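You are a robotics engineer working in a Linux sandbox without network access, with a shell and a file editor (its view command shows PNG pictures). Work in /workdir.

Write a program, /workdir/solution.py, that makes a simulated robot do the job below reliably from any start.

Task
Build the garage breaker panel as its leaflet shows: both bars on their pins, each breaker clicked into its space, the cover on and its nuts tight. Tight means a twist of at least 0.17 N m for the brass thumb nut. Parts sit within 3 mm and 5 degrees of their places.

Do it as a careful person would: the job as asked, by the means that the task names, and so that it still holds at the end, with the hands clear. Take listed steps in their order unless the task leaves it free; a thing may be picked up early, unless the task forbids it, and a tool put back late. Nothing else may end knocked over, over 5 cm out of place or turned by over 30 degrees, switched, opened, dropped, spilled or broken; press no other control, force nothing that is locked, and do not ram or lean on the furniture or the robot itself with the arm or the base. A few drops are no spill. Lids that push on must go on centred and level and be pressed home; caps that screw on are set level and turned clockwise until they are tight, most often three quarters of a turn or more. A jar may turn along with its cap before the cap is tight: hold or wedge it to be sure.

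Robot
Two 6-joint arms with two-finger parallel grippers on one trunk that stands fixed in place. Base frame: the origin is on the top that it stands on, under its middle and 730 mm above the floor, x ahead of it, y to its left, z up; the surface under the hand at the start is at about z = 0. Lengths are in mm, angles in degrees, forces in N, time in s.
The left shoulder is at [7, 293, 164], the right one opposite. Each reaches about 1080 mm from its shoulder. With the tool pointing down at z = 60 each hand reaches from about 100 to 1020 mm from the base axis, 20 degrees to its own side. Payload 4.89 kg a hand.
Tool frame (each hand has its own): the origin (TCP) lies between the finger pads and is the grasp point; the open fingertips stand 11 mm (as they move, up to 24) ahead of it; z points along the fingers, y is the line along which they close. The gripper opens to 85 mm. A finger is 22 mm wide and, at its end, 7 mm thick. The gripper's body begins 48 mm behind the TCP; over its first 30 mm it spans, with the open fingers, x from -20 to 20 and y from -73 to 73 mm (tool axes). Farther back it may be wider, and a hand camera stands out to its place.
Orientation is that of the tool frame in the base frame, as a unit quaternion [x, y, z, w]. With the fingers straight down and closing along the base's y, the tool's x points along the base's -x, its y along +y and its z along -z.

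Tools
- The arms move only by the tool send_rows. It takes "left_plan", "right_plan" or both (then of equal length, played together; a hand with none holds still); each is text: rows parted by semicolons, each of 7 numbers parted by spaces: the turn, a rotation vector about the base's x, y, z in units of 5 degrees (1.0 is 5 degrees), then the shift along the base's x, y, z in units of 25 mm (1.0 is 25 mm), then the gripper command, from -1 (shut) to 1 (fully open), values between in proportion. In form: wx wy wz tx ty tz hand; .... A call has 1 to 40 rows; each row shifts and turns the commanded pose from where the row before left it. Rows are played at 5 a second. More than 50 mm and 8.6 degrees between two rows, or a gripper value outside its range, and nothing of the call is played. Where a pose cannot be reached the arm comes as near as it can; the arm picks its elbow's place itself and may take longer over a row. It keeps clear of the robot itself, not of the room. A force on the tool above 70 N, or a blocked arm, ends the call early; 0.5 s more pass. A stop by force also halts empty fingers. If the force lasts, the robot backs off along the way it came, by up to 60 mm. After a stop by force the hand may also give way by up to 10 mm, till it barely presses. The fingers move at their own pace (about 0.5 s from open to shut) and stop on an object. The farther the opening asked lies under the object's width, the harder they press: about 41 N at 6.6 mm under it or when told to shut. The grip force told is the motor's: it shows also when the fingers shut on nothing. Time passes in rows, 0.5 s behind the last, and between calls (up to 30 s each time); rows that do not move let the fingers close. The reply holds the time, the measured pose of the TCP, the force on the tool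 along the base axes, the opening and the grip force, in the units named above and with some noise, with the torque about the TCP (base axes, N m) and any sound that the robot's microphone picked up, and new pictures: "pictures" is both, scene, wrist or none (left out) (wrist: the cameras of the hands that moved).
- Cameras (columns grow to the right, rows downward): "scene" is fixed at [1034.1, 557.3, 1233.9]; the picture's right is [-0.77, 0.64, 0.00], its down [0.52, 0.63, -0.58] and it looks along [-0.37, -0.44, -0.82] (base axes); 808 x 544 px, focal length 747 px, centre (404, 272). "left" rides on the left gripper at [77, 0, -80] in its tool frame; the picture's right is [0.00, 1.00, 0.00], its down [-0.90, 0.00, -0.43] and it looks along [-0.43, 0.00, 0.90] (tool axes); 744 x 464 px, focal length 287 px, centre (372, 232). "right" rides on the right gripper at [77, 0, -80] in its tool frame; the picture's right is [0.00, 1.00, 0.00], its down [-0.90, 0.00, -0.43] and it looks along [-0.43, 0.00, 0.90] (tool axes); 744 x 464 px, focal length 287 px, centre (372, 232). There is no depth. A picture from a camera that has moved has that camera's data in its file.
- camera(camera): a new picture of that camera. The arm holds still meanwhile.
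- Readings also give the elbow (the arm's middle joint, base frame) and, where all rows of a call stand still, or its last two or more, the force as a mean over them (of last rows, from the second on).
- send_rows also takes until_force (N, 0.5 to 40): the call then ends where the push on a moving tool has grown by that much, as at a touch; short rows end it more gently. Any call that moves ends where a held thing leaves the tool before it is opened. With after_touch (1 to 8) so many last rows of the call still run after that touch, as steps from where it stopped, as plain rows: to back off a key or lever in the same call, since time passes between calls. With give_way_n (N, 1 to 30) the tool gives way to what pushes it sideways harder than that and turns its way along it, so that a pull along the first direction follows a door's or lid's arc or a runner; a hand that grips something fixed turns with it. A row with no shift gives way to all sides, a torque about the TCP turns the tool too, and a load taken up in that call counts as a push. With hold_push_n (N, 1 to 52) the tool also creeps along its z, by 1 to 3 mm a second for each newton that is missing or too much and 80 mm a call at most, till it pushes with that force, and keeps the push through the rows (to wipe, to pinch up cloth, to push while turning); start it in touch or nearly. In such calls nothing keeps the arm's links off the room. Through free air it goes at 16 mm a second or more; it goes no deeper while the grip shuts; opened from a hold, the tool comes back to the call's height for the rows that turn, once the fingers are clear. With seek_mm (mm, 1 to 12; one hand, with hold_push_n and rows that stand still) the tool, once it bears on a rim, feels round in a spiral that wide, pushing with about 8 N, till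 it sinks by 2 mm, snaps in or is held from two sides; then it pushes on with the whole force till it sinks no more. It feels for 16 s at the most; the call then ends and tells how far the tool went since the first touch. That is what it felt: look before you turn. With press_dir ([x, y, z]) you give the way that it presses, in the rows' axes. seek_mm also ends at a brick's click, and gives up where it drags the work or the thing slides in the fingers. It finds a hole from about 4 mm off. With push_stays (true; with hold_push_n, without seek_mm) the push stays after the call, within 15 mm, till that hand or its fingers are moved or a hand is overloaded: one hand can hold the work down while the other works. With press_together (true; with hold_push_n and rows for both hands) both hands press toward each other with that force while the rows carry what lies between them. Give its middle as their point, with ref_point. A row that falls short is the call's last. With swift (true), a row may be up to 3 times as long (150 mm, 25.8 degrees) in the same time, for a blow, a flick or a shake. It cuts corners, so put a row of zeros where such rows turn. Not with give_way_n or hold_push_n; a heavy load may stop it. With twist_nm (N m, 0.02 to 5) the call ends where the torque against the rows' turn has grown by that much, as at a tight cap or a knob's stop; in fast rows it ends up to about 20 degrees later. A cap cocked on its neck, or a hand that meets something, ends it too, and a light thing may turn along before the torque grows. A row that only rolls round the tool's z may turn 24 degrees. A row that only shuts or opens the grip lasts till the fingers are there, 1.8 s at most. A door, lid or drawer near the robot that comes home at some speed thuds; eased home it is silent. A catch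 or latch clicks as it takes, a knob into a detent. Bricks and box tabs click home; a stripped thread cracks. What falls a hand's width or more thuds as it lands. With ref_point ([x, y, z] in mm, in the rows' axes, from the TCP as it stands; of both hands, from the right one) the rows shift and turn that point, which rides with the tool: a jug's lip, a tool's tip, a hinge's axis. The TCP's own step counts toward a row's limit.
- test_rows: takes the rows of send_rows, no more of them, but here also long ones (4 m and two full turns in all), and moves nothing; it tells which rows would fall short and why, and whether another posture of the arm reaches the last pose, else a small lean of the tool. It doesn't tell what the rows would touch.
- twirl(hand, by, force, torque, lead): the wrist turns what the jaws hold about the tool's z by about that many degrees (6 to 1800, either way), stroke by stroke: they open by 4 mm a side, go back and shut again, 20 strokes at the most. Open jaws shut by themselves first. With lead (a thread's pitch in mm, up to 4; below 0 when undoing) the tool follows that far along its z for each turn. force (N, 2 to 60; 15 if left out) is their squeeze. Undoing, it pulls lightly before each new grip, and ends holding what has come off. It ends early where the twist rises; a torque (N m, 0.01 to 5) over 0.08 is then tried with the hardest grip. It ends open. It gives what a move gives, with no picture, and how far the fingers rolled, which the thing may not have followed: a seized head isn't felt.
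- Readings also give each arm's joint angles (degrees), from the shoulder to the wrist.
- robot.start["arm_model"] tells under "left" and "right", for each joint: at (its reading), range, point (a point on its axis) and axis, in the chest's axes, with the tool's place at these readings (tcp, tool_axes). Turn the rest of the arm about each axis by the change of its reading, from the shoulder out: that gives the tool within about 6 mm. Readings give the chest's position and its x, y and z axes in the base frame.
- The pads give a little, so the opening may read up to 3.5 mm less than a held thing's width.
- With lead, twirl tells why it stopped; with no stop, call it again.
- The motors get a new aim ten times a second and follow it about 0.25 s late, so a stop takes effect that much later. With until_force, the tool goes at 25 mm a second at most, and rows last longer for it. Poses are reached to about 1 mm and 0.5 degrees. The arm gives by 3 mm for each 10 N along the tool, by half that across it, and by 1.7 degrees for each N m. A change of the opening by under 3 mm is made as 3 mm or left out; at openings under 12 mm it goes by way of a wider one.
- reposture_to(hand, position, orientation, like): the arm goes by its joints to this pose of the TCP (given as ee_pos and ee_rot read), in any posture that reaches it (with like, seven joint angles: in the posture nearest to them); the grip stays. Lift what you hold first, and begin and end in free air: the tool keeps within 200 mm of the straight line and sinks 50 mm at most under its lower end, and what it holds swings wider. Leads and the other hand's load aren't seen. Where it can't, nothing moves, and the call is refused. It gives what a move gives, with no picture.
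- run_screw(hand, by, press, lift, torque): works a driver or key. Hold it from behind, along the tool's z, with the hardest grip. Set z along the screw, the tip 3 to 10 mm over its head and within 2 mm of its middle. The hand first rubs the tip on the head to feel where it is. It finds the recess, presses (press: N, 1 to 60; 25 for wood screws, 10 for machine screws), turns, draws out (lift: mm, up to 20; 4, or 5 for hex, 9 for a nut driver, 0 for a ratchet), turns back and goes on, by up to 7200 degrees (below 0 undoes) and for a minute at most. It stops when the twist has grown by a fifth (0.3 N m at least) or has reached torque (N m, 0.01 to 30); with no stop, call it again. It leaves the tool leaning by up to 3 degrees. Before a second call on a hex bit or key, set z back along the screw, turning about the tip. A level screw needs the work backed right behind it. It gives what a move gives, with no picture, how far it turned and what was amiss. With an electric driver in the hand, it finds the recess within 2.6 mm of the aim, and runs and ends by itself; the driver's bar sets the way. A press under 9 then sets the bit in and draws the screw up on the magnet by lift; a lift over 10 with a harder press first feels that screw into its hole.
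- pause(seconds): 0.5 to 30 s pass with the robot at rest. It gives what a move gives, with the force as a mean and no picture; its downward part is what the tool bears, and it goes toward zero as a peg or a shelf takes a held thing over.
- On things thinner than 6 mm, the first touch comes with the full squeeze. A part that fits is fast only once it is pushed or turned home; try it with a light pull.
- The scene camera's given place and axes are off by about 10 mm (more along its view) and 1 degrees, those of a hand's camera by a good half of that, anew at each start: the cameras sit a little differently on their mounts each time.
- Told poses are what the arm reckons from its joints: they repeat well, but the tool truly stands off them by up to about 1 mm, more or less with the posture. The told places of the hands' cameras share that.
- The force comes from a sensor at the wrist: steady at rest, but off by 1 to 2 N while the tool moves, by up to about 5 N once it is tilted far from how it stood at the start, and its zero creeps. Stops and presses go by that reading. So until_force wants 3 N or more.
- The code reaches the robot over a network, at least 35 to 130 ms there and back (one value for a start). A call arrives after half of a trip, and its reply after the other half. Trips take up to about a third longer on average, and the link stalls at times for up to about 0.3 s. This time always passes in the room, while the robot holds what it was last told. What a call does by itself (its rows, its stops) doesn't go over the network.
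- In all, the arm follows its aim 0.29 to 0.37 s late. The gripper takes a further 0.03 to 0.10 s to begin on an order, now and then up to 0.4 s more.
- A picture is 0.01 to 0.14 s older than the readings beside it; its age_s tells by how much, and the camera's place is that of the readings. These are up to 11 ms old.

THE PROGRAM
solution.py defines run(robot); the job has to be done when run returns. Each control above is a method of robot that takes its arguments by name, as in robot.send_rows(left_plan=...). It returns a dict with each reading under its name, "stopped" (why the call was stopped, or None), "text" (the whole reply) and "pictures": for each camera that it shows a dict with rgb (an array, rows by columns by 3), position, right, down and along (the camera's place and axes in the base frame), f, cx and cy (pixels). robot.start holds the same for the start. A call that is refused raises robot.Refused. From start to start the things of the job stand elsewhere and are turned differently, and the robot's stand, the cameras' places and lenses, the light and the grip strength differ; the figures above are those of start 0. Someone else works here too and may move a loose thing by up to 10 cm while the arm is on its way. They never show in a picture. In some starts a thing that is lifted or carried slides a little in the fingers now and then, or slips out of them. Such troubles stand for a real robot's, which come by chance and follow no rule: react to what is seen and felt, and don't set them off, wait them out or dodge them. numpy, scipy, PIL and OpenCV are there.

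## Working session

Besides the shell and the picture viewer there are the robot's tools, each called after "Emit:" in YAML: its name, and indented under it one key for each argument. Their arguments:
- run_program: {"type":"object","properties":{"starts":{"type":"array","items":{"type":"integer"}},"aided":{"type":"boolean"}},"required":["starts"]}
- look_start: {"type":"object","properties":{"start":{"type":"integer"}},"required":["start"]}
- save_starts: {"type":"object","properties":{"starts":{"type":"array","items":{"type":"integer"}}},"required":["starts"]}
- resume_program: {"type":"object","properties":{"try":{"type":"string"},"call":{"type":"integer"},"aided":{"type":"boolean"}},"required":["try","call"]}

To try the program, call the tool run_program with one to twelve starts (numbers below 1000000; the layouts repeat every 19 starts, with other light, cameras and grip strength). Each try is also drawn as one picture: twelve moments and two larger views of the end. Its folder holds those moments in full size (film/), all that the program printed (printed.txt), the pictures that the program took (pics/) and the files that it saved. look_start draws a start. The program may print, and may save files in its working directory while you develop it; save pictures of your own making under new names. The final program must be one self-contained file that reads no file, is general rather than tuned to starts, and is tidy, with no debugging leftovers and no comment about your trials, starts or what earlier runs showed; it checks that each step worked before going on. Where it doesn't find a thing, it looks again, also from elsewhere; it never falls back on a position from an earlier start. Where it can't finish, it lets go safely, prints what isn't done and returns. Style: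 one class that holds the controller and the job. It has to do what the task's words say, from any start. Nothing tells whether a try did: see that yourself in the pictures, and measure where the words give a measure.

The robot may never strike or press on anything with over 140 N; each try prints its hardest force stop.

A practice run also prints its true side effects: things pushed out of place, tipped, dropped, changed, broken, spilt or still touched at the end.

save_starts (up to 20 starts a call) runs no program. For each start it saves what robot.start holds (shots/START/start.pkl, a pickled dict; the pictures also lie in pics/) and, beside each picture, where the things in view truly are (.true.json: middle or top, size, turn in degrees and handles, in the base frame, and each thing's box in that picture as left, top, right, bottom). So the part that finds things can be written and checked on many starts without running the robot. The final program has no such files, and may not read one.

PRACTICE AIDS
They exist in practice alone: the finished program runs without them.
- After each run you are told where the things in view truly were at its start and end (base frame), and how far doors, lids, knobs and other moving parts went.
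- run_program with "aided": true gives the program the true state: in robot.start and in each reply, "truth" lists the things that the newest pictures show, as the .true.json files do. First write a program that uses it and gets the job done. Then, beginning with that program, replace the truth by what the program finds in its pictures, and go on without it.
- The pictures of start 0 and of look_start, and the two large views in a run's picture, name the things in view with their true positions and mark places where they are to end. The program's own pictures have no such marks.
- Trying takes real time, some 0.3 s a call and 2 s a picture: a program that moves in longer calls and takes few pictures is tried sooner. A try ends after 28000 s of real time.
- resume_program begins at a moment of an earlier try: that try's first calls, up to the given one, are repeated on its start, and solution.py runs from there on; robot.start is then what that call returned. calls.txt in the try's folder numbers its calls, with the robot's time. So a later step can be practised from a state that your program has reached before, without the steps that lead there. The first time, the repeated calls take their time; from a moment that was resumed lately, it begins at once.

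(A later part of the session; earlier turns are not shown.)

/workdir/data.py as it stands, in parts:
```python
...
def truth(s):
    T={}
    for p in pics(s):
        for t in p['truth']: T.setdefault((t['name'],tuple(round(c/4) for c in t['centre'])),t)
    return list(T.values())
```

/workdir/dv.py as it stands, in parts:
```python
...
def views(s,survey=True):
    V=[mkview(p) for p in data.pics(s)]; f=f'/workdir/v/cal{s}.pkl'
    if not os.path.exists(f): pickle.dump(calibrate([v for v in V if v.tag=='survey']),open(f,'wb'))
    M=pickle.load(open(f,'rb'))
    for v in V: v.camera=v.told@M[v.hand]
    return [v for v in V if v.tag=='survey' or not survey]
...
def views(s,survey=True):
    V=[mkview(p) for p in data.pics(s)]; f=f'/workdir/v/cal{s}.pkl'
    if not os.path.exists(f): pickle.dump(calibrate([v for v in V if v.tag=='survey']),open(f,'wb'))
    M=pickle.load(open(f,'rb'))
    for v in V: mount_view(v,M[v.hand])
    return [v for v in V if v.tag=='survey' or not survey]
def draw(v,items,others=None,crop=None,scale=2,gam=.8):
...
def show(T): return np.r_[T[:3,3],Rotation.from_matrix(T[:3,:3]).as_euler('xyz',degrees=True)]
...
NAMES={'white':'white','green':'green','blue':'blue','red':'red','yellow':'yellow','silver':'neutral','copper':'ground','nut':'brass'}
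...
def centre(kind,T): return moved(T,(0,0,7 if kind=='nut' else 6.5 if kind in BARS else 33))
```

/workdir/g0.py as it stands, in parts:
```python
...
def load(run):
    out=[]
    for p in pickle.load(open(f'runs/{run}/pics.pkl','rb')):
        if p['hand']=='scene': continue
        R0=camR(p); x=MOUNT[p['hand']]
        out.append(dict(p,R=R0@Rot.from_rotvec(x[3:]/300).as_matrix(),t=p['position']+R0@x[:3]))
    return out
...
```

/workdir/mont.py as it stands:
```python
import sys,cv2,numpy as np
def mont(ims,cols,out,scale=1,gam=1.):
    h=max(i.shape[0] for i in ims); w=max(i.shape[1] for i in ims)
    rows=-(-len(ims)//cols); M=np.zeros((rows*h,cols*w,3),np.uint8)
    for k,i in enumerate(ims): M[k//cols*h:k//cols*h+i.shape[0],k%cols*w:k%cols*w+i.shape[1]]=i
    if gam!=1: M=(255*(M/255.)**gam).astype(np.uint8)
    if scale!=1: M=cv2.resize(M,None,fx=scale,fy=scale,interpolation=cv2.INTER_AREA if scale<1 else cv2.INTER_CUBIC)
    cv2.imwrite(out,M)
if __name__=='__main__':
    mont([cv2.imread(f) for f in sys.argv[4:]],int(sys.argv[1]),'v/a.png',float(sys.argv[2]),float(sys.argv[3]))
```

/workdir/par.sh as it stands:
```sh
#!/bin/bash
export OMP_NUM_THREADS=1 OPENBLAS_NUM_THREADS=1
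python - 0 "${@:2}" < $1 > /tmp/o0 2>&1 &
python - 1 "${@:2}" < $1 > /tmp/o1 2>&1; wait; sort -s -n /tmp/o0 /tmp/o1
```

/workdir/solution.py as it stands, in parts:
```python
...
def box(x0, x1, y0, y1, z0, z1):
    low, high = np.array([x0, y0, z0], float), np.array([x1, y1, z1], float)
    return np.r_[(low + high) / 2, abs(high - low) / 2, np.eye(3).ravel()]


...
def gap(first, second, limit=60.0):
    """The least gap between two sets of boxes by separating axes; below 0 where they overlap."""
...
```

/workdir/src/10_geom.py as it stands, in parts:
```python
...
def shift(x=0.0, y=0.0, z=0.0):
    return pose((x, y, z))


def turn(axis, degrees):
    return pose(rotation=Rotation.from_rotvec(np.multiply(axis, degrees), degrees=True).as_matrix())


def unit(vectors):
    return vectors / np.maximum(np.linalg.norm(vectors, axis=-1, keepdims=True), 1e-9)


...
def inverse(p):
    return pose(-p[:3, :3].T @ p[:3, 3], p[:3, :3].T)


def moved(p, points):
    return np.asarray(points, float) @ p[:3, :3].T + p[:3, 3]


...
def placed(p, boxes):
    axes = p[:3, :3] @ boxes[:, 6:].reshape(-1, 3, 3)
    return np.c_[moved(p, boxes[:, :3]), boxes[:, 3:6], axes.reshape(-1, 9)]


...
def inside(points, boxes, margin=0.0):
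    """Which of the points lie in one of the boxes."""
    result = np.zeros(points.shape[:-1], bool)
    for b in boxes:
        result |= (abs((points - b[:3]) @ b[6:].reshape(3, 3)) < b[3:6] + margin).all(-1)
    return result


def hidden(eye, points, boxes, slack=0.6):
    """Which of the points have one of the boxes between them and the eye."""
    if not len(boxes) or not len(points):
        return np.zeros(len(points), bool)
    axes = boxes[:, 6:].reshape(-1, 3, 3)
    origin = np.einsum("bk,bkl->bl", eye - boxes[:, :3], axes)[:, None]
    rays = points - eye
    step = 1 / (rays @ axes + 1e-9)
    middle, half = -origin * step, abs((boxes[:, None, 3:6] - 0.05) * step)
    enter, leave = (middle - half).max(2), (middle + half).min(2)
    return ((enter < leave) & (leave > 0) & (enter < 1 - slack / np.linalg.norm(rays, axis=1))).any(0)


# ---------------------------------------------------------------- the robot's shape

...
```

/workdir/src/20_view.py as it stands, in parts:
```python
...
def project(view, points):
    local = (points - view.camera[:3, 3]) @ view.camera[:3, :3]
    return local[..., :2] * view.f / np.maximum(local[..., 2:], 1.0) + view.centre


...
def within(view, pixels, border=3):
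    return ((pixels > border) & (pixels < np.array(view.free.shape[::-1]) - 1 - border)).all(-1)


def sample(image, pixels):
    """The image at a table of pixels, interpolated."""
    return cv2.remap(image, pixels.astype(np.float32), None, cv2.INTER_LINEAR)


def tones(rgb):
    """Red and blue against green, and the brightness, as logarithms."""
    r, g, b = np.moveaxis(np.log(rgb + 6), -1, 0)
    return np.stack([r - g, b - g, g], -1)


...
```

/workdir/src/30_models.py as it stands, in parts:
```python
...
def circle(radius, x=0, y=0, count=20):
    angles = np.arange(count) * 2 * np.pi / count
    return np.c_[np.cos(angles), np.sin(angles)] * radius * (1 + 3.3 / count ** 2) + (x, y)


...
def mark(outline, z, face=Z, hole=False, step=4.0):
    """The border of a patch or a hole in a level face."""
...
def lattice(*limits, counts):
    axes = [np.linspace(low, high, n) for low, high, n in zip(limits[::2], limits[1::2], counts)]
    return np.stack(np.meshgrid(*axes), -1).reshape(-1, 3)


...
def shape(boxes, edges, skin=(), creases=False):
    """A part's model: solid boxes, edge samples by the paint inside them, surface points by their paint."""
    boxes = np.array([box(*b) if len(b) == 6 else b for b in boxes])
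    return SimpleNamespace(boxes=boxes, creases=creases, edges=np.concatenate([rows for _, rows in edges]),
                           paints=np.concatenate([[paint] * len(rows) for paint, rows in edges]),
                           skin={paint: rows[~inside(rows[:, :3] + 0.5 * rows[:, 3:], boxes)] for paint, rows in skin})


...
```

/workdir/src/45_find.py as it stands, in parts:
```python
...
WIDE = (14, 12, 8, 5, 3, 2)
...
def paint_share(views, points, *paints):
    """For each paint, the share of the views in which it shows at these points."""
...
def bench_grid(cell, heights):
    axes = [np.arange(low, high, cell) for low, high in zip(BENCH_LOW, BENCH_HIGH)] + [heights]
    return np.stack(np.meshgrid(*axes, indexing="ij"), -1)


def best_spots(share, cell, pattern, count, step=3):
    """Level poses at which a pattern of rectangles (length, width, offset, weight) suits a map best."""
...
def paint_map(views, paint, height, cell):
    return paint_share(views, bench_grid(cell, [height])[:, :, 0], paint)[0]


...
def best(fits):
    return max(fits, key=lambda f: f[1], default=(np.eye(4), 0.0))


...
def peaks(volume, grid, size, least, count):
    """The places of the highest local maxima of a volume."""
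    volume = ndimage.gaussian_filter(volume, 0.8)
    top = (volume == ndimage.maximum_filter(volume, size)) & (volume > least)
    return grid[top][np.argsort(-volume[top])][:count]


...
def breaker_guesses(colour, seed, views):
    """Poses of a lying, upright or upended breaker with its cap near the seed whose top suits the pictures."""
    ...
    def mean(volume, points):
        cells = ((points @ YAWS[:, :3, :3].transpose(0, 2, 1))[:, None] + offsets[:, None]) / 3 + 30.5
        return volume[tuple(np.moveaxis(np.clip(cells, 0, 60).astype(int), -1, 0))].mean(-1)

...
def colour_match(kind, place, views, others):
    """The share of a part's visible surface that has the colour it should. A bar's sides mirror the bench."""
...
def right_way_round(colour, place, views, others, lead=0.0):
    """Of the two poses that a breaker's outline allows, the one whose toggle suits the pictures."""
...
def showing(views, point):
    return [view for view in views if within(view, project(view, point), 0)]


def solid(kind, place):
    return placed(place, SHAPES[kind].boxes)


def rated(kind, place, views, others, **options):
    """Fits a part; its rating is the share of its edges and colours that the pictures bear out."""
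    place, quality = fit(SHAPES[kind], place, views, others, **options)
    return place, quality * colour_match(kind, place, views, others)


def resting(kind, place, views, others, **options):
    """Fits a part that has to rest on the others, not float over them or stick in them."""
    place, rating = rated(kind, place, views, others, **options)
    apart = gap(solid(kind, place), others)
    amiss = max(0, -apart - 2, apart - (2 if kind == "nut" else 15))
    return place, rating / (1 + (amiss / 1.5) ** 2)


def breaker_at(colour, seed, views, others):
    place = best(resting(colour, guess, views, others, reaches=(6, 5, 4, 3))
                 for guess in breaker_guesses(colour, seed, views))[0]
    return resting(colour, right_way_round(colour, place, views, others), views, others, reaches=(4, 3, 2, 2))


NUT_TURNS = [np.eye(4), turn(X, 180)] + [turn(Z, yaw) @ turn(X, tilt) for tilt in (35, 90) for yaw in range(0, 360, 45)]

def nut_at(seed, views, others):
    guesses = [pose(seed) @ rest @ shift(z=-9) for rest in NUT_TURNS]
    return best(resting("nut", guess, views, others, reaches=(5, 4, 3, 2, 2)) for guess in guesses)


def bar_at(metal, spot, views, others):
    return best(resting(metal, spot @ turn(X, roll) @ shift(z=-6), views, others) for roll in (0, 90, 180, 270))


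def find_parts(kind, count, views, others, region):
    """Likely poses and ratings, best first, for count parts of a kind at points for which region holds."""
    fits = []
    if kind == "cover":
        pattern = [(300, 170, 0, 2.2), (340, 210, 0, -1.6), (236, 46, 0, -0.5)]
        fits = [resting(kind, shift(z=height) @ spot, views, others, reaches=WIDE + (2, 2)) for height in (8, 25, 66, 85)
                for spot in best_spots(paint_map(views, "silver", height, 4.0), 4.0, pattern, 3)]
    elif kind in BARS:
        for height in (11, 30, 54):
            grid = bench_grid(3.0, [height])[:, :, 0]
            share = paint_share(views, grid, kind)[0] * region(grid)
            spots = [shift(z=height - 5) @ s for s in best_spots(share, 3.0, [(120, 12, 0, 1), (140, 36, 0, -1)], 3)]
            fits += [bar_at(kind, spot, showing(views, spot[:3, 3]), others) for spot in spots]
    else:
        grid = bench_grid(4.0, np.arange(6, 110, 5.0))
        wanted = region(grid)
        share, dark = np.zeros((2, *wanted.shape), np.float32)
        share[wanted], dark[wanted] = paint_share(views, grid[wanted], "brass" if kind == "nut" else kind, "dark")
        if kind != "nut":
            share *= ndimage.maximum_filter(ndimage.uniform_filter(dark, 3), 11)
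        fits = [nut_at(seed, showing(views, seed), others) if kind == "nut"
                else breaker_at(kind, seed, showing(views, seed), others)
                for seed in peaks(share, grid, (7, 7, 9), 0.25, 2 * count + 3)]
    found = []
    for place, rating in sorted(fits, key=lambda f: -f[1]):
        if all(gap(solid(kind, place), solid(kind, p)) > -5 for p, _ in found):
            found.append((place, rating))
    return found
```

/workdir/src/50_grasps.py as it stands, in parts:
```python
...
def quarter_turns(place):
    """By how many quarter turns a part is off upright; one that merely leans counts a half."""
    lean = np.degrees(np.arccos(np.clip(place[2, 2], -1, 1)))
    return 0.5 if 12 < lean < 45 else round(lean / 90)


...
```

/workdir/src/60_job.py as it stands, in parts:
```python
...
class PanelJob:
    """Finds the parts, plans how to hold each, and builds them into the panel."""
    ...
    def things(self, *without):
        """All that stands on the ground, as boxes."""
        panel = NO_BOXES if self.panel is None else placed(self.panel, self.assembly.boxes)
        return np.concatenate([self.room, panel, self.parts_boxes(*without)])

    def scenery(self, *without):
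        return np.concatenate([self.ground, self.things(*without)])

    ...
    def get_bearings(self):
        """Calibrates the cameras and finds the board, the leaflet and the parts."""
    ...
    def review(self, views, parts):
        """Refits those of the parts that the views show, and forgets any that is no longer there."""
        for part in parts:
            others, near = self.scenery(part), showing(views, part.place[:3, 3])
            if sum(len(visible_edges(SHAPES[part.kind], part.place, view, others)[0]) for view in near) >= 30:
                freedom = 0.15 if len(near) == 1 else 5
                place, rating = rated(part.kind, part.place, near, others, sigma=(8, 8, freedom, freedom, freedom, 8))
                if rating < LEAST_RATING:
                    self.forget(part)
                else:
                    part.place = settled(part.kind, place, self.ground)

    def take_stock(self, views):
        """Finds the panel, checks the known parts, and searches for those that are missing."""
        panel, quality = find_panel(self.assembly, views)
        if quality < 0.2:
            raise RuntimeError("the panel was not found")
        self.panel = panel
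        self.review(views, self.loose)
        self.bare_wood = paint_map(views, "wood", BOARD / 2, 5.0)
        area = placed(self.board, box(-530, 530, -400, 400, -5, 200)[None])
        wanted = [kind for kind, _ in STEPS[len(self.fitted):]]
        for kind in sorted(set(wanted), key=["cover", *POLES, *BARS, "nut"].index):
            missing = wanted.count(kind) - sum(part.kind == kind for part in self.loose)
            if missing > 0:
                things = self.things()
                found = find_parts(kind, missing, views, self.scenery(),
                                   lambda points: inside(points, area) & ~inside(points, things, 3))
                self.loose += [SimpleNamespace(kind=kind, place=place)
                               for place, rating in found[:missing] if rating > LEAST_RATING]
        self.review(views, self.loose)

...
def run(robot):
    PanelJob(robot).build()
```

```bash
cd /workdir; cat > /tmp/t.py <<'E'
from dv import *
rows=[]
for s,c in ((5,(526,-280,26)),(2,(505,-285,26)),(18,(418,-251,26)),(3,(428,-279,26))):
    V=views(s); V=sorted(V,key=lambda v:np.linalg.norm(v.camera[:3,3]-c))
    V=[v for v in V if within(v,project(v,np.array(c,float)),30)][:4]
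    rows.append(np.hstack([draw(v,[],crop=(c,180),scale=2.5) for v in V]))
cv2.imwrite('v/a.png',np.vstack(rows))
E
python - < /tmp/t.py
```

```text
(no output)
```

View /workdir/v/a.png

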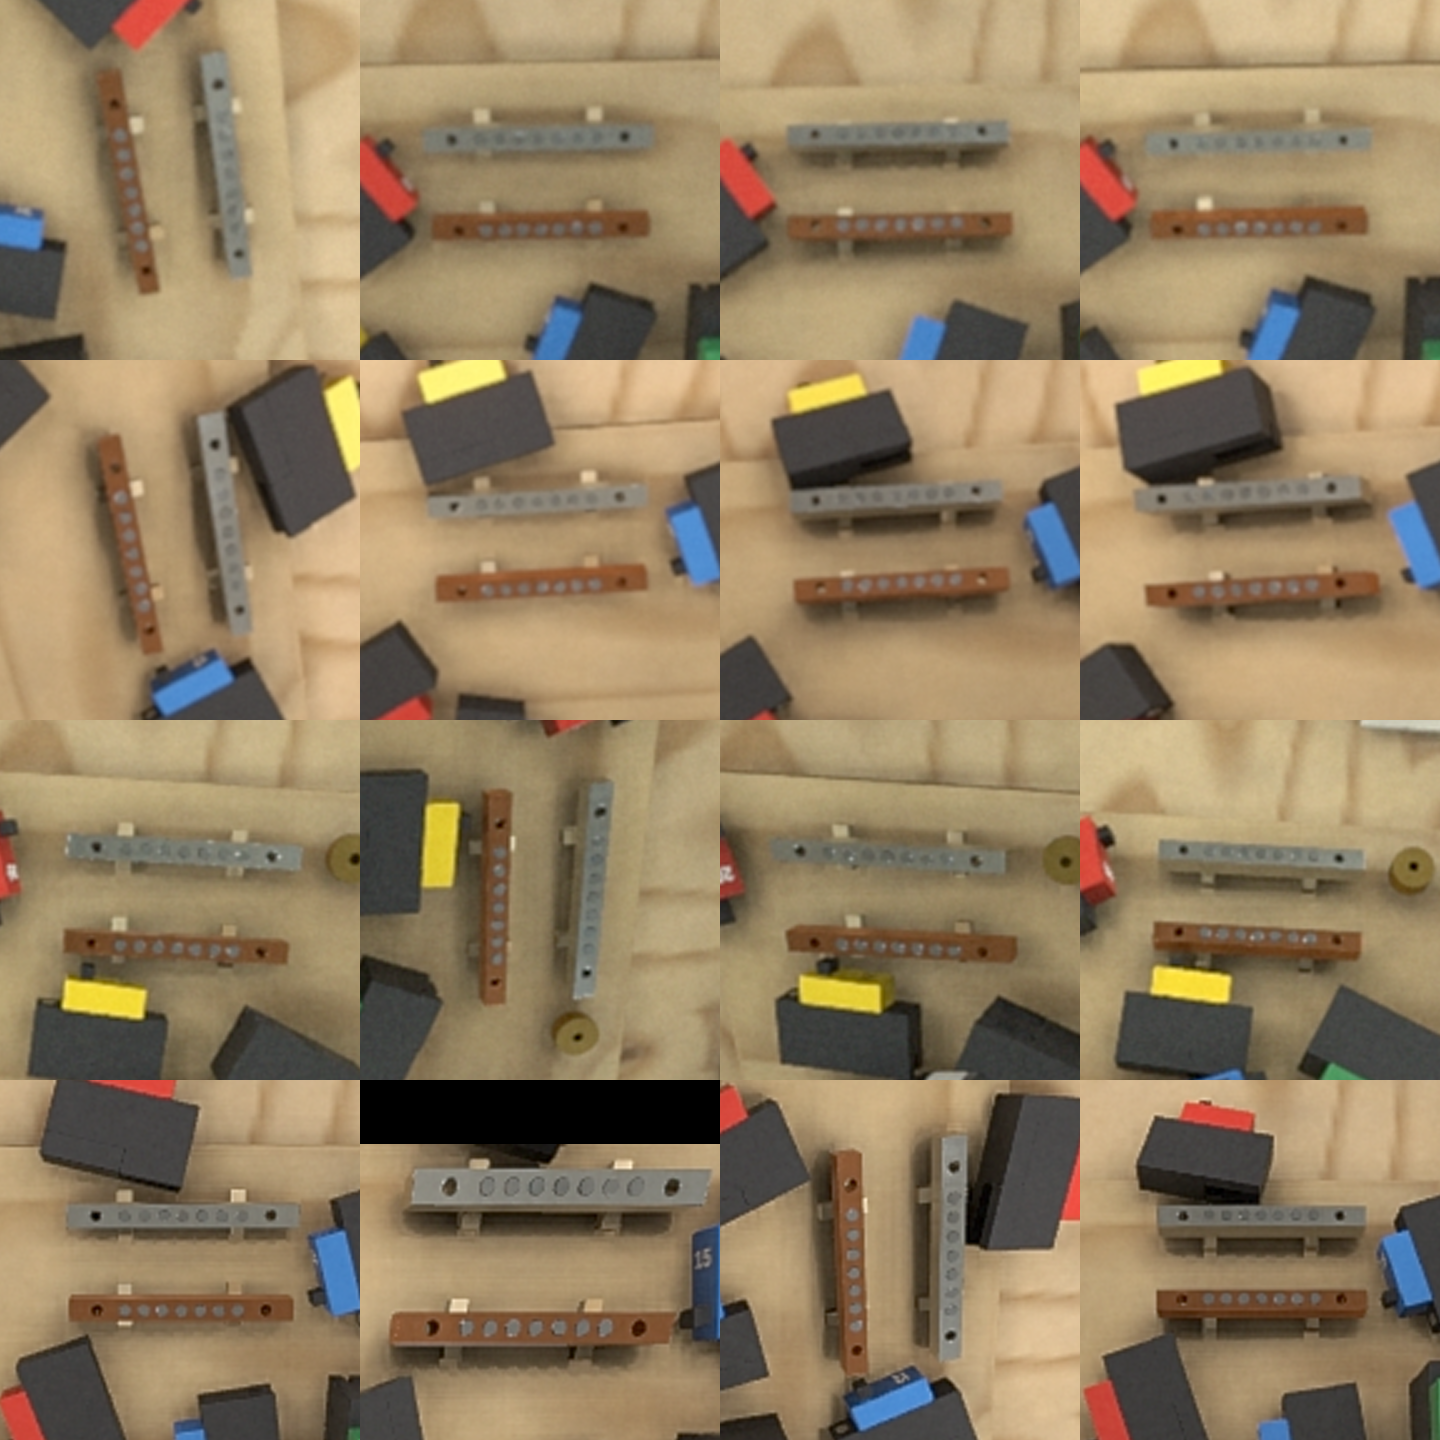

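```bash
cd /workdir; cat > /tmp/t.py <<'E'
from dv import *
body=(-60,60,-6,6,0,12)
holes = sum((mark(circle(3.2, x, count=8), z, face, hole=True) for x in (-45, 45) for z, face in ((12, Z), (0, -Z))), [])
screws = sum((mark(circle(2.8, x, count=8), 13) for x in range(-30, 31, 10)), [])
H=shape([body],[('any',holes)]); S=shape([body],[('any',screws)])
for s in range(0,19,2):
    V=views(s); tr=data.truth(s); out=[]
    for kind in BARS:
        t=[t for t in tr if t['name'].startswith(NAMES[kind])][0]
        T=shift(*t['centre'][:2],19)@turn(Z,t['yaw']); W=showing(V,T[:3,3])
        T,q=fit(SHAPES[kind],T,W,sigma=(20,20,20,.5,5,20),axes=T[:3,:3])
        out.append('%s z %.1f q %.2f c %.2f'%(kind,T[2,3],q,colour_match(kind,T,W,NO_BOXES)))
        for M in (H,S):
            out.append(' '.join('%.2f'%fit(M,T@shift(z=6)@turn(X,r)@shift(z=-6),W,reaches=(2,2),sigma=(.3,)*6)[1] for r in (0,90,180,270)))
    print(s,' | '.join(out))
E
python - < /tmp/t.py
```

```text
0 silver z 19.8 q 0.44 c 0.93 | 0.55 0.23 0.55 0.23 | 0.27 0.37 0.00 0.31 | copper z 19.6 q 0.48 c 0.65 | 0.53 0.35 0.53 0.34 | 0.56 0.33 0.00 0.50
2 silver z 19.7 q 0.38 c 0.87 | 0.56 0.35 0.56 0.35 | 0.25 0.41 0.00 0.24 | copper z 19.4 q 0.42 c 0.57 | 0.45 0.37 0.45 0.37 | 0.46 0.39 0.00 0.48
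4 silver z 19.2 q 0.43 c 0.87 | 0.58 0.21 0.58 0.21 | 0.23 0.33 0.00 0.27 | copper z 18.9 q 0.47 c 0.68 | 0.49 0.32 0.49 0.31 | 0.55 0.30 0.00 0.47
6 silver z 19.0 q 0.46 c 0.92 | 0.62 0.29 0.62 0.29 | 0.29 0.39 0.00 0.32 | copper z 19.0 q 0.47 c 0.68 | 0.56 0.37 0.56 0.37 | 0.54 0.35 0.00 0.52
8 silver z 19.2 q 0.45 c 0.94 | 0.60 0.23 0.60 0.23 | 0.26 0.31 0.00 0.31 | copper z 19.2 q 0.46 c 0.64 | 0.53 0.33 0.53 0.33 | 0.53 0.32 0.00 0.53
10 silver z 19.3 q 0.35 c 0.83 | 0.56 0.40 0.56 0.40 | 0.22 0.43 0.00 0.22 | copper z 18.6 q 0.44 c 0.61 | 0.46 0.36 0.46 0.36 | 0.50 0.39 0.00 0.47
12 silver z 19.2 q 0.47 c 0.95 | 0.61 0.27 0.61 0.27 | 0.28 0.34 0.00 0.33 | copper z 19.4 q 0.50 c 0.64 | 0.58 0.39 0.58 0.39 | 0.58 0.34 0.00 0.47
14 silver z 19.4 q 0.47 c 0.93 | 0.60 0.28 0.60 0.28 | 0.31 0.36 0.00 0.35 | copper z 19.3 q 0.51 c 0.68 | 0.58 0.34 0.58 0.34 | 0.58 0.28 0.00 0.42
16 silver z 19.8 q 0.53 c 0.96 | 0.65 0.28 0.65 0.28 | 0.31 0.32 0.00 0.34 | copper z 19.9 q 0.49 c 0.66 | 0.54 0.29 0.54 0.29 | 0.53 0.33 0.00 0.57
18 silver z 19.4 q 0.38 c 0.88 | 0.54 0.25 0.54 0.26 | 0.20 0.27 0.00 0.25 | copper z 19.3 q 0.43 c 0.64 | 0.52 0.34 0.52 0.34 | 0.50 0.25 0.00 0.48
```

```bash
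cd /workdir; cat > /tmp/t.py <<'E'
from dv import *
import matplotlib; matplotlib.use('Agg')
E
python - < /tmp/t.py; cat > /tmp/t.py <<'E'
from dv import *
ims=[]
for s in range(0,19):
    V=views(s); tr=data.truth(s); out=[]
    for kind in BARS:
        t=[t for t in tr if t['name'].startswith(NAMES[kind])][0]
        T=shift(*t['centre'][:2],19)@turn(Z,t['yaw']); W=showing(V,T[:3,3])
        T,q=fit(SHAPES[kind],T,W,sigma=(20,20,20,.5,5,20),axes=T[:3,:3])
        xs=np.arange(-56,57.)
        P=moved(T,lattice(-56,56,-1.5,1.5,12.5,12.5,counts=(113,3,1))).reshape(3,113,3)
        prof=[]
        for v in W:
            px=project(v,P)
            if within(v,px).all() and unit(v.camera[:3,3]-T[:3,3])@T[:3,2]>.6 and sample(v.free,px).all():
                a=tones(sample(v.smooth,px)).mean(0); prof.append(a-np.median(a,0))
        a=np.mean(prof,0)
        f=lambda x:a[np.isin(abs(xs),x)].mean(0)
        m=abs(xs)<=35
        out.append('%s n %d hole %.2f screws '%(kind,len(prof),np.linalg.norm(f([44,45,46])-f([37,38,52,53])))+' '.join('%.3f'%np.linalg.norm((a[m]-a[m].mean(0)).T@np.exp(2j*np.pi*xs[m]/p)/m.sum()) for p in (10,5,7,14)))
    print(s,' | '.join(out))
E
python - < /tmp/t.py
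```

```text
0 silver n 8 hole 0.83 screws 0.037 0.003 0.001 0.004 | copper n 10 hole 0.94 screws 0.124 0.026 0.008 0.006
1 silver n 9 hole 0.73 screws 0.031 0.007 0.003 0.003 | copper n 9 hole 0.63 screws 0.115 0.018 0.007 0.004
2 silver n 8 hole 0.59 screws 0.031 0.004 0.001 0.001 | copper n 9 hole 0.55 screws 0.107 0.015 0.008 0.010
3 silver n 8 hole 0.96 screws 0.040 0.012 0.002 0.004 | copper n 9 hole 0.97 screws 0.134 0.020 0.007 0.007
4 silver n 8 hole 0.80 screws 0.034 0.003 0.002 0.002 | copper n 9 hole 0.81 screws 0.117 0.024 0.010 0.005
5 silver n 9 hole 0.57 screws 0.027 0.003 0.002 0.002 | copper n 9 hole 0.72 screws 0.103 0.016 0.007 0.007
6 silver n 10 hole 0.83 screws 0.038 0.008 0.001 0.003 | copper n 10 hole 1.00 screws 0.126 0.021 0.010 0.011
7 silver n 7 hole 0.76 screws 0.035 0.003 0.002 0.006 | copper n 8 hole 0.80 screws 0.116 0.025 0.005 0.007
8 silver n 8 hole 0.78 screws 0.034 0.006 0.001 0.004 | copper n 9 hole 0.90 screws 0.121 0.019 0.007 0.006
9 silver n 9 hole 0.48 screws 0.023 0.001 0.002 0.005 | copper n 9 hole 0.47 screws 0.091 0.017 0.008 0.009
10 silver n 10 hole 0.61 screws 0.030 0.002 0.001 0.001 | copper n 9 hole 0.57 screws 0.105 0.022 0.006 0.010
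11 silver n 7 hole 1.10 screws 0.043 0.011 0.001 0.003 | copper n 9 hole 1.19 screws 0.144 0.021 0.008 0.005
12 silver n 8 hole 1.03 screws 0.037 0.009 0.001 0.004 | copper n 9 hole 1.04 screws 0.130 0.022 0.007 0.009
13 silver n 9 hole 1.01 screws 0.037 0.002 0.001 0.003 | copper n 10 hole 1.08 screws 0.137 0.030 0.009 0.006
14 silver n 8 hole 1.08 screws 0.038 0.008 0.002 0.002 | copper n 9 hole 1.10 screws 0.136 0.022 0.006 0.005
15 silver n 7 hole 0.90 screws 0.037 0.006 0.002 0.006 | copper n 8 hole 0.90 screws 0.121 0.021 0.006 0.009
16 silver n 7 hole 0.96 screws 0.042 0.012 0.003 0.002 | copper n 8 hole 1.05 screws 0.136 0.018 0.006 0.007
17 silver n 8 hole 0.70 screws 0.034 0.002 0.003 0.004 | copper n 8 hole 0.75 screws 0.116 0.023 0.008 0.007
18 silver n 7 hole 0.68 screws 0.031 0.002 0.001 0.005 | copper n 10 hole 0.85 screws 0.117 0.022 0.011 0.010Traceback (most recent call last):
  File "<stdin>", line 2, in <module>
ModuleNotFoundError: No module named 'matplotlib'
```

```bash
cd /workdir; python - <<'E'
import re
f='src/45_find.py'; s=open(f).read()
a=s.index('def resting('); b=s.index('def breaker_at(')
s=s[:a]+'''def resting(kind, place, views, others, **options):
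    """Fits a part that has to rest on the others, not float over them or stick in them."""
    place, rating = rated(kind, place, views, others, **options)
    leeway = 2 if kind == "nut" else 18 if kind in POLES else 9
    sunk, lowered = (-gap(solid(kind, shift(z=z) @ place), others) for z in (0, -leeway - 3))
    return place, rating / (1 + (max(0, sunk - (3 if kind in POLES else 2), 3 - lowered) / 1.5) ** 2)


'''+s[b:]
a=s.index('def breaker_at('); b=s.index('NUT_TURNS =')
s=s[:a]+'''def breaker_at(colour, seed, views, others):
    rough = [rated(colour, guess, views, others, reaches=(7, 5, 4, 3)) for guess in breaker_guesses(colour, seed, views)]
    return best(resting(colour, right_way_round(colour, place, views, others), views, others, reaches=(5, 4, 3, 2))
                for place, _ in sorted(rough, key=lambda f: -f[1])[:2])


'''+s[b:]
a=s.index('def bar_at('); b=s.index('def find_parts(')
s=s[:a]+'''def bar_marks(place, views, others):
    """Evidence for or against the holes, and the row of screws, on the face of a bar that should bear them."""
    along = np.arange(-56.0, 57)
    points, profiles, weights = moved(place, lattice(-56, 56, -1.5, 1.5, 12.5, 12.5, counts=(113, 3, 1))), [], []
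    for view in views:
        eye, pixels = view.camera[:3, 3], project(view, points).reshape(3, -1, 2)
        facing = unit(eye - place[:3, 3]) @ place[:3, 2]
        if facing > 0.5 and within(view, pixels).all() and not hidden(eye, points, np.r_[others, view.robot]).any():
            profiles.append(tones(sample(view.smooth, pixels)).mean(0))
            weights.append(facing ** 4)
    if not weights:
        return np.zeros(2)
    profile, row = np.average(profiles, 0, weights), abs(along) <= 35
    hole, beside = (profile[np.isin(abs(along), xs)].mean(0) for xs in ((44, 45, 46), (37, 38, 52, 53)))
    screws = (profile[row] - profile[row].mean(0)).T @ np.exp(2j * np.pi * along[row] / 10) / row.sum()
    return sum(weights) * np.minimum(1, (np.linalg.norm(hole - beside) / 0.2 - 1, np.linalg.norm(screws) / 0.011 - 1))


def bar_at(metal, spot, views, others):
    place, rating = resting(metal, spot @ shift(z=-6), views, others, reaches=(10, 8, 6, 4, 3, 2),
                            sigma=(20, 20, 20, 0.5, 5, 20), axes=spot[:3, :3])
    rolls = [place @ shift(z=6) @ turn(X, roll) @ shift(z=-6) for roll in (0, 90, 180, 270)]
    holes, screws = np.transpose([bar_marks(roll, views, others) for roll in rolls])
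    evidence = holes + np.roll(holes, 2) + screws - np.roll(screws, 2)
    return rolls[evidence.argmax()], rating * (1 if holes.max() > 0.1 else 0.5)


'''+s[b:]
a=s.index('def find_parts(')
s=s[:a]+'''def find_parts(kind, count, views, others, board):
    """Likely poses and ratings, best first, for count parts of a kind on and round the board."""
    def shares(grid, *paints):
        near = (abs(moved(inverse(board), grid[:, :, 0])[..., :2]) < (530, 400)).all(-1)
        result = np.zeros((len(paints), *grid.shape[:-1]), np.float32)
        result[:, near] = paint_share(views, grid[near], *paints)
        likely = result[0] > 0.15
        result[0, likely] *= ~inside(grid[likely], others, 3)
        return result

    fits = []
    if kind == "cover":
        pattern = [(300, 170, 0, 2.2), (340, 210, 0, -1.6), (236, 46, 0, -0.5)]
        fits = [resting(kind, shift(z=height) @ spot, views, others, reaches=WIDE + (2, 2)) for height in (8, 25, 66, 85)
                for spot in best_spots(paint_map(views, "silver", height, 4.0), 4.0, pattern, 3)]
    elif kind in BARS:
        pattern = [(120, 12, 0, 1), (140, 36, 0, -1), (60, 6, 0, -0.15 * (kind == "copper"))]
        for height in (12, 28, 54):
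            spots = best_spots(shares(bench_grid(3.0, [height]), kind)[0, :, :, 0], 3.0, pattern, 4)
            fits += [bar_at(kind, shift(z=height - 6) @ spot, showing(views, spot[:3, 3]), others) for spot in spots]
    else:
        grid = bench_grid(4.0, np.arange(6, 110, 5.0))
        share, dark = shares(grid, "brass" if kind == "nut" else kind, "dark")
        if kind != "nut":
            share *= ndimage.maximum_filter(ndimage.uniform_filter(dark, 3), 11)
        fits = [nut_at(seed, showing(views, seed), others) if kind == "nut"
                else breaker_at(kind, seed, showing(views, seed), others)
                for seed in peaks(share, grid, (7, 7, 9), 0.25, 2 * count + 3)]
    found = []
    for place, rating in sorted(fits, key=lambda f: -f[1]):
        if all(gap(solid(kind, place), solid(kind, p)) > -5 for p, _ in found):
            found.append((place, rating))
    return found
'''
open(f,'w').write(s)
f='src/60_job.py'; s=open(f).read()
s=s.replace('''        area = placed(self.board, box(-530, 530, -400, 400, -5, 200)[None])
''','')
s=s.replace('''                things = self.things()
                found = find_parts(kind, missing, views, self.scenery(),
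                                   lambda points: inside(points, area) & ~inside(points, things, 3))
''','''                found = find_parts(kind, missing, views, self.scenery(), self.board)
''')
s=s.replace("freedom = 0.15 if len(near) == 1 else 5","freedom = 0.15 if len(near) == 1 or part.kind in BARS else 5")
open(f,'w').write(s)
E
cat > /tmp/p.py <<'E'
from dv import *
import sys,dv
class R:
    class Refused(Exception): pass
def job(s):
    r=R(); r.start=pickle.load(open(f'shots/{s}/start.pkl','rb')); return PanelJob(r)
S=[int(a) for a in sys.argv[2:]] or list(range(19))
for s in S[int(sys.argv[1])::2]:
    V=views(s); V=[v for k,v in enumerate(V) if k not in (3,9)]; tr=data.truth(s); t0=time.time()
    J=job(s); J.survey=lambda sp:V[2:]; J.move=J.park=lambda *a,**k:None; it=iter(V); J.view_of=lambda *a:next(it)
    M=pickle.load(open(f'v/cal{s}.pkl','rb')); dv.calibrate=lambda v:M
    log=[]; fp=dv.__dict__.setdefault('fp0',dv.find_parts)
    def spy(kind,n,*a):
        t=time.time();F=fp(kind,n,*a); log.append(kind[:3]+' '+' '.join(('|' if k==n else '')+'%.2f'%q for k,(T,q) in enumerate(F[:n+1]) if k>=n-1)); return F
    dv.find_parts=spy
    if len(S)==1:
        import cProfile; cProfile.run('J.get_bearings()','/tmp/prof'); import pstats; pstats.Stats('/tmp/prof').sort_stats('cumtime').print_stats(28)
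    else: J.get_bearings()
    E=[]
    for t in tr:
        P=[p for p in J.loose if p.kind!='cover' and t['name'].startswith(NAMES[p.kind])]
        if P: E.append(min(np.linalg.norm(t['centre']-centre(p.kind,p.place)) for p in P))
    print(s,round(time.time()-t0),len(J.loose),'maxerr %.1f'%max(E),'; '.join(log),[quarter_turns(p.place) for p in J.loose if p.kind in (*BARS,'nut')],flush=True)
    pickle.dump({k:getattr(J,k) for k in ('board','panel','bare_wood','ground','room','loose')},open(f'v/job{s}.pkl','wb'))
E
cp /tmp/p.py detect_test.txt; python - 0 5 < /tmp/p.py | cut -c1-170
```

```text
Fri Jan  1 20:08:30 2027    /tmp/prof

         8600639 function calls (8599654 primitive calls) in 38.766 seconds

   Ordered by: cumulative time
   List reduced from 299 to 28 due to restriction <28>

   ncalls  tottime  percall  cumtime  percall filename:lineno(function)
        1    0.000    0.000   38.766   38.766 {built-in method builtins.exec}
        1    0.000    0.000   38.766   38.766 <string>:1(<module>)
        1    0.000    0.000   38.766   38.766 /workdir/src/60_job.py:208(get_bearings)
        1    0.000    0.000   37.224   37.224 /workdir/src/60_job.py:248(take_stock)
        9    0.000    0.000   33.987    3.776 <stdin>:13(spy)
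        9    0.003    0.000   33.987    3.776 /workdir/src/45_find.py:247(find_parts)
      393    0.005    0.000   21.833    0.056 /workdir/src/45_find.py:192(rated)
      412    0.324    0.001   21.361    0.052 /workdir/src/40_fit.py:53(fit)
      256    0.002    0.000   13.964    0.055 /workdir/src/45_find.py:198(resting)
   279990   12.760    0.000   12.760    0.000 {method 'reduce' of 'numpy.ufunc' objects}
       20    0.001    0.000   12.747    0.637 /workdir/src/45_find.py:206(breaker_at)
    18085    2.477    0.000   12.350    0.001 /workdir/src/10_geom.py:117(hidden)
       33    0.000    0.000   11.850    0.359 /workdir/src/45_find.py:75(best)
 1525/588    0.001    0.000   11.850    0.020 {built-in method builtins.max}
    11499    0.386    0.000   11.507    0.001 /workdir/src/40_fit.py:8(visible_edges)
       39    2.659    0.068    9.539    0.245 /workdir/src/45_find.py:16(paint_share)
    19525    2.685    0.000    9.285    0.000 /workdir/src/40_fit.py:23(match_edges)
       10    0.001    0.000    7.922    0.792 /workdir/src/45_find.py:215(nut_at)
      190    0.001    0.000    7.919    0.042 /workdir/src/45_find.py:217(<genexpr>)
       12    0.115    0.010    6.850    0.571 /workdir/src/45_find.py:249(shares)
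    31882    0.016    0.000    4.779    0.000 {method 'max' of 'numpy.ndarray' objects}
    19588    0.011    0.000    4.745    0.000 {method 'min' of 'numpy.ndarray' objects}
    83937    4.404    0.000    4.404    0.000 /workdir/src/20_view.py:40(project)
       20    0.075    0.004    4.019    0.201 /workdir/src/45_find.py:118(breaker_guesses)
       24    0.001    0.000    2.924    0.122 /workdir/src/45_find.py:238(bar_at)
    35238    1.378    0.000    2.754    0.000 /workdir/src/20_view.py:89(likeness)


5 39 17 maxerr 2.5 cov 0.15 |0.14; whi 0.56 |0.00; gre 0.38; blu 0.34 |0.00; red 0.38; yel 0.38 |0.00; sil 0.34 |0.08; cop 0.25 |0.01; nut 0.32 |0.07 [0, 0, 0, 0, 0, 1]
```

```bash
cd /workdir; python - <<'E'
f='src/10_geom.py'; s=open(f).read()
a=s.index('def hidden('); b=s.index('# ---------------------------------------------------------------- the robot')
s=s[:a]+'''def hidden(eye, points, boxes, slack=0.6):
    """Which of the points have one of the boxes between them and the eye."""
    if not len(boxes) or not len(points):
        return np.zeros(len(points), bool)
    axes, rays = boxes[:, 6:].reshape(-1, 3, 3).transpose(2, 0, 1), points - eye
    step = 1 / (axes @ rays.T + 1e-9)
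    middle, half = (axes * (boxes[:, :3] - eye)).sum(2)[..., None] * step, abs((boxes.T[3:6, :, None] - 0.05) * step)
    enter, leave = (middle - half).max(0), (middle + half).min(0)
    return ((enter < leave) & (leave > 0) & (enter < 1 - slack / np.linalg.norm(rays, axis=1))).any(0)


'''+s[b:]
open(f,'w').write(s)
E
cat > /tmp/t.py <<'E'
from dv import *
F=pickle.load(open('v/fixed.pkl','rb'))
for s in F: print(s,show(F[s]['cover']))
E
python - < /tmp/t.py
```

```text
0 [534.63 314.92  23.22  -0.02   0.08  -0.05]
1 [577.82 273.81  23.51  -0.05   0.1    1.45]
2 [579.63 329.37  23.65   0.13   0.     3.44]
3 [546.44 330.18  24.11   0.14  -0.03  -0.72]
4 [535.81 260.64  23.82   0.05  -0.06 178.78]
5 [628.67 329.96  24.23   0.05   0.11   0.76]
6 [ 368.07 -331.57   23.58    0.04   -0.1    -1.57]
7 [535.09 314.52  23.96  -0.1    0.09   0.01]
8 [529.59 338.51  24.17   0.09   0.03  -1.49]
9 [635.36 314.71  23.58   0.12   0.16   0.08]
10 [635.14 315.12  23.9   -0.06   0.1   -0.03]
11 [537.65 325.14  23.98   0.09  -0.01  -1.86]
12 [535.72 315.43  24.07   0.05  -0.05  -0.06]
13 [535.08 314.35  24.09  -0.06   0.12   0.06]
14 [531.13 318.53  24.04   0.14  -0.05  -0.62]
15 [520.08 341.84  23.68   0.14  -0.03   0.8 ]
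16 [491.9  338.13  23.63  -0.32  -0.01 178.81]
17 [580.59 307.56  23.67   0.04   0.03  -0.09]
18 [560.25 352.02  24.12  -0.09  -0.16 176.95]
```

```bash
cd /workdir; sed -i 's/leeway = 2 if kind == "nut" else 18 if kind in POLES else 9/leeway = 2 if kind == "nut" else 9 if kind in BARS else 18/' src/45_find.py; time ./par.sh /tmp/p.py
```

```text
0 25 17 maxerr 1.6 cov 0.65 |0.65; whi 0.58 |0.00; gre 0.49; blu 0.33; red 0.45 |0.00; yel 0.43; sil 0.39 |0.08; cop 0.31 |0.07; nut 0.46 |0.05 [0, 0, 0, 0, 0, 0]
1 25 17 maxerr 1.7 cov 0.61 |0.61; whi 0.51 |0.00; gre 0.46; blu 0.47 |0.00; red 0.46 |0.00; yel 0.37 |0.00; sil 0.36 |0.05; cop 0.30 |0.06; nut 0.37 |0.06 [0, 0, 0, 0, 0, 0.5]
2 26 16 maxerr 2.1 cov 0.57 |0.57; whi 0.54 |0.04; gre 0.40; blu 0.40 |0.00; red 0.34; yel 0.31 |0.00; sil 0.32 |0.09; cop 0.24 |0.06; nut 0.12 |0.07 [0, 0, 0, 0, 0]
3 24 17 maxerr 1.3 cov 0.67 |0.67; whi 0.48 |0.03; gre 0.49; blu 0.56; red 0.46; yel 0.44 |0.00; sil 0.43 |0.10; cop 0.34 |0.08; nut 0.50 |0.11 [0, 0, 0, 0, 0, 0]
4 25 17 maxerr 1.8 cov 0.66 |0.66; whi 0.54 |0.00; gre 0.45; blu 0.40 |0.02; red 0.49; yel 0.43; sil 0.35 |0.07; cop 0.32 |0.06; nut 0.49 |0.08 [0, 0, 0, 0, 0, 0]
5 27 17 maxerr 2.5 cov 0.66 |0.66; whi 0.56 |0.00; gre 0.38; blu 0.34 |0.00; red 0.38; yel 0.38 |0.00; sil 0.34 |0.08; cop 0.25 |0.01; nut 0.32 |0.07 [0, 0, 0, 0, 0, 1]
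6 26 16 maxerr 1.3 cov 0.69 |0.69; whi 0.60 |0.00; gre 0.54; blu 0.57 |0.00; red 0.45; yel 0.41 |0.00; sil 0.07 |0.05; cop 0.32 |0.06; nut 0.42 |0.08 [0, 0, 0, 0, 2]
7 27 17 maxerr 4.1 cov 0.57 |0.57; whi 0.48 |0.06; gre 0.48; blu 0.40 |0.06; red 0.37 |0.00; yel 0.37; sil 0.32 |0.10; cop 0.32 |0.07; nut 0.17 |0.00 [0, 0, 0, 0, 1, 1]
8 28 17 maxerr 1.2 cov 0.59 |0.59; whi 0.39 |0.00; gre 0.41; blu 0.48; red 0.34 |0.00; yel 0.35 |0.00; sil 0.41 |0.09; cop 0.30 |0.08; nut 0.35 |0.03 [0, 0, 0, 0, 0, 0.5]
9 28 17 maxerr 2.1 cov 0.61 |0.61; whi 0.16 |0.00; gre 0.42; blu 0.39; red 0.24; yel 0.32 |0.00; sil 0.25 |0.10; cop 0.19 |0.05; nut 0.50 |0.05 [0, 0, 0, 0, 0, 0]
10 30 17 maxerr 2.3 cov 0.52 |0.52; whi 0.36 |0.00; gre 0.43 |0.00; blu 0.48; red 0.38; yel 0.41; sil 0.28 |0.07; cop 0.27 |0.01; nut 0.44 |0.15 [0, 0, 0, 0, 0, 0]
11 28 17 maxerr 4.5 cov 0.67 |0.67; whi 0.56 |0.00; gre 0.56; blu 0.55; red 0.52; yel 0.55 |0.00; sil 0.45 |0.10; cop 0.41 |0.07; nut 0.51 |0.08 [0, 0, 0, 0, 0, 1]
12 25 17 maxerr 1.6 cov 0.68 |0.68; whi 0.63 |0.00; gre 0.52; blu 0.51 |0.02; red 0.52; yel 0.53; sil 0.43 |0.07; cop 0.32 |0.07; nut 0.17 |0.05 [0, 0, 0, 0, 0, 1]
13 27 17 maxerr 1.5 cov 0.55 |0.55; whi 0.60 |0.00; gre 0.55; blu 0.49; red 0.48 |0.00; yel 0.46 |0.00; sil 0.36 |0.08; cop 0.34 |0.06; nut 0.45 |0.14 [0, 0, 0, 0, 0, 0]
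14 26 17 maxerr 1.1 cov 0.69 |0.69; whi 0.58 |0.00; gre 0.49; blu 0.56; red 0.42; yel 0.45; sil 0.42 |0.11; cop 0.34 |0.03; nut 0.54 |0.13 [0, 0, 0, 0, 0, 0]
15 25 17 maxerr 1.6 cov 0.66 |0.66; whi 0.45 |0.01; gre 0.38; blu 0.43; red 0.34 |0.00; yel 0.30 |0.00; sil 0.39 |0.11; cop 0.31 |0.06; nut 0.39 |0.06 [0, 0, 0, 0, 0, 1]
16 24 17 maxerr 1.6 cov 0.62 |0.62; whi 0.57 |0.01; gre 0.51; blu 0.39 |0.04; red 0.53 |0.00; yel 0.45; sil 0.52 |0.09; cop 0.33 |0.01; nut 0.47 |0.09 [0, 0, 0, 0, 0, 0]
17 27 16 maxerr 1.7 cov 0.68 |0.68; whi 0.54 |0.00; gre 0.48; blu 0.43 |0.00; red 0.44 |0.00; yel 0.43; sil 0.08 |0.07; cop 0.33 |0.07; nut 0.49 |0.05 [0, 0, 0, 0, 0]
18 25 17 maxerr 1.9 cov 0.55 |0.55; whi 0.45 |0.00; gre 0.45; blu 0.46 |0.00; red 0.30; yel 0.43 |0.00; sil 0.31 |0.09; cop 0.28 |0.06; nut 0.39 |0.07 [0, 0, 0, 1, 2, 0]
real	4m22.807s
user	8m14.940s
sys	0m5.055s
```

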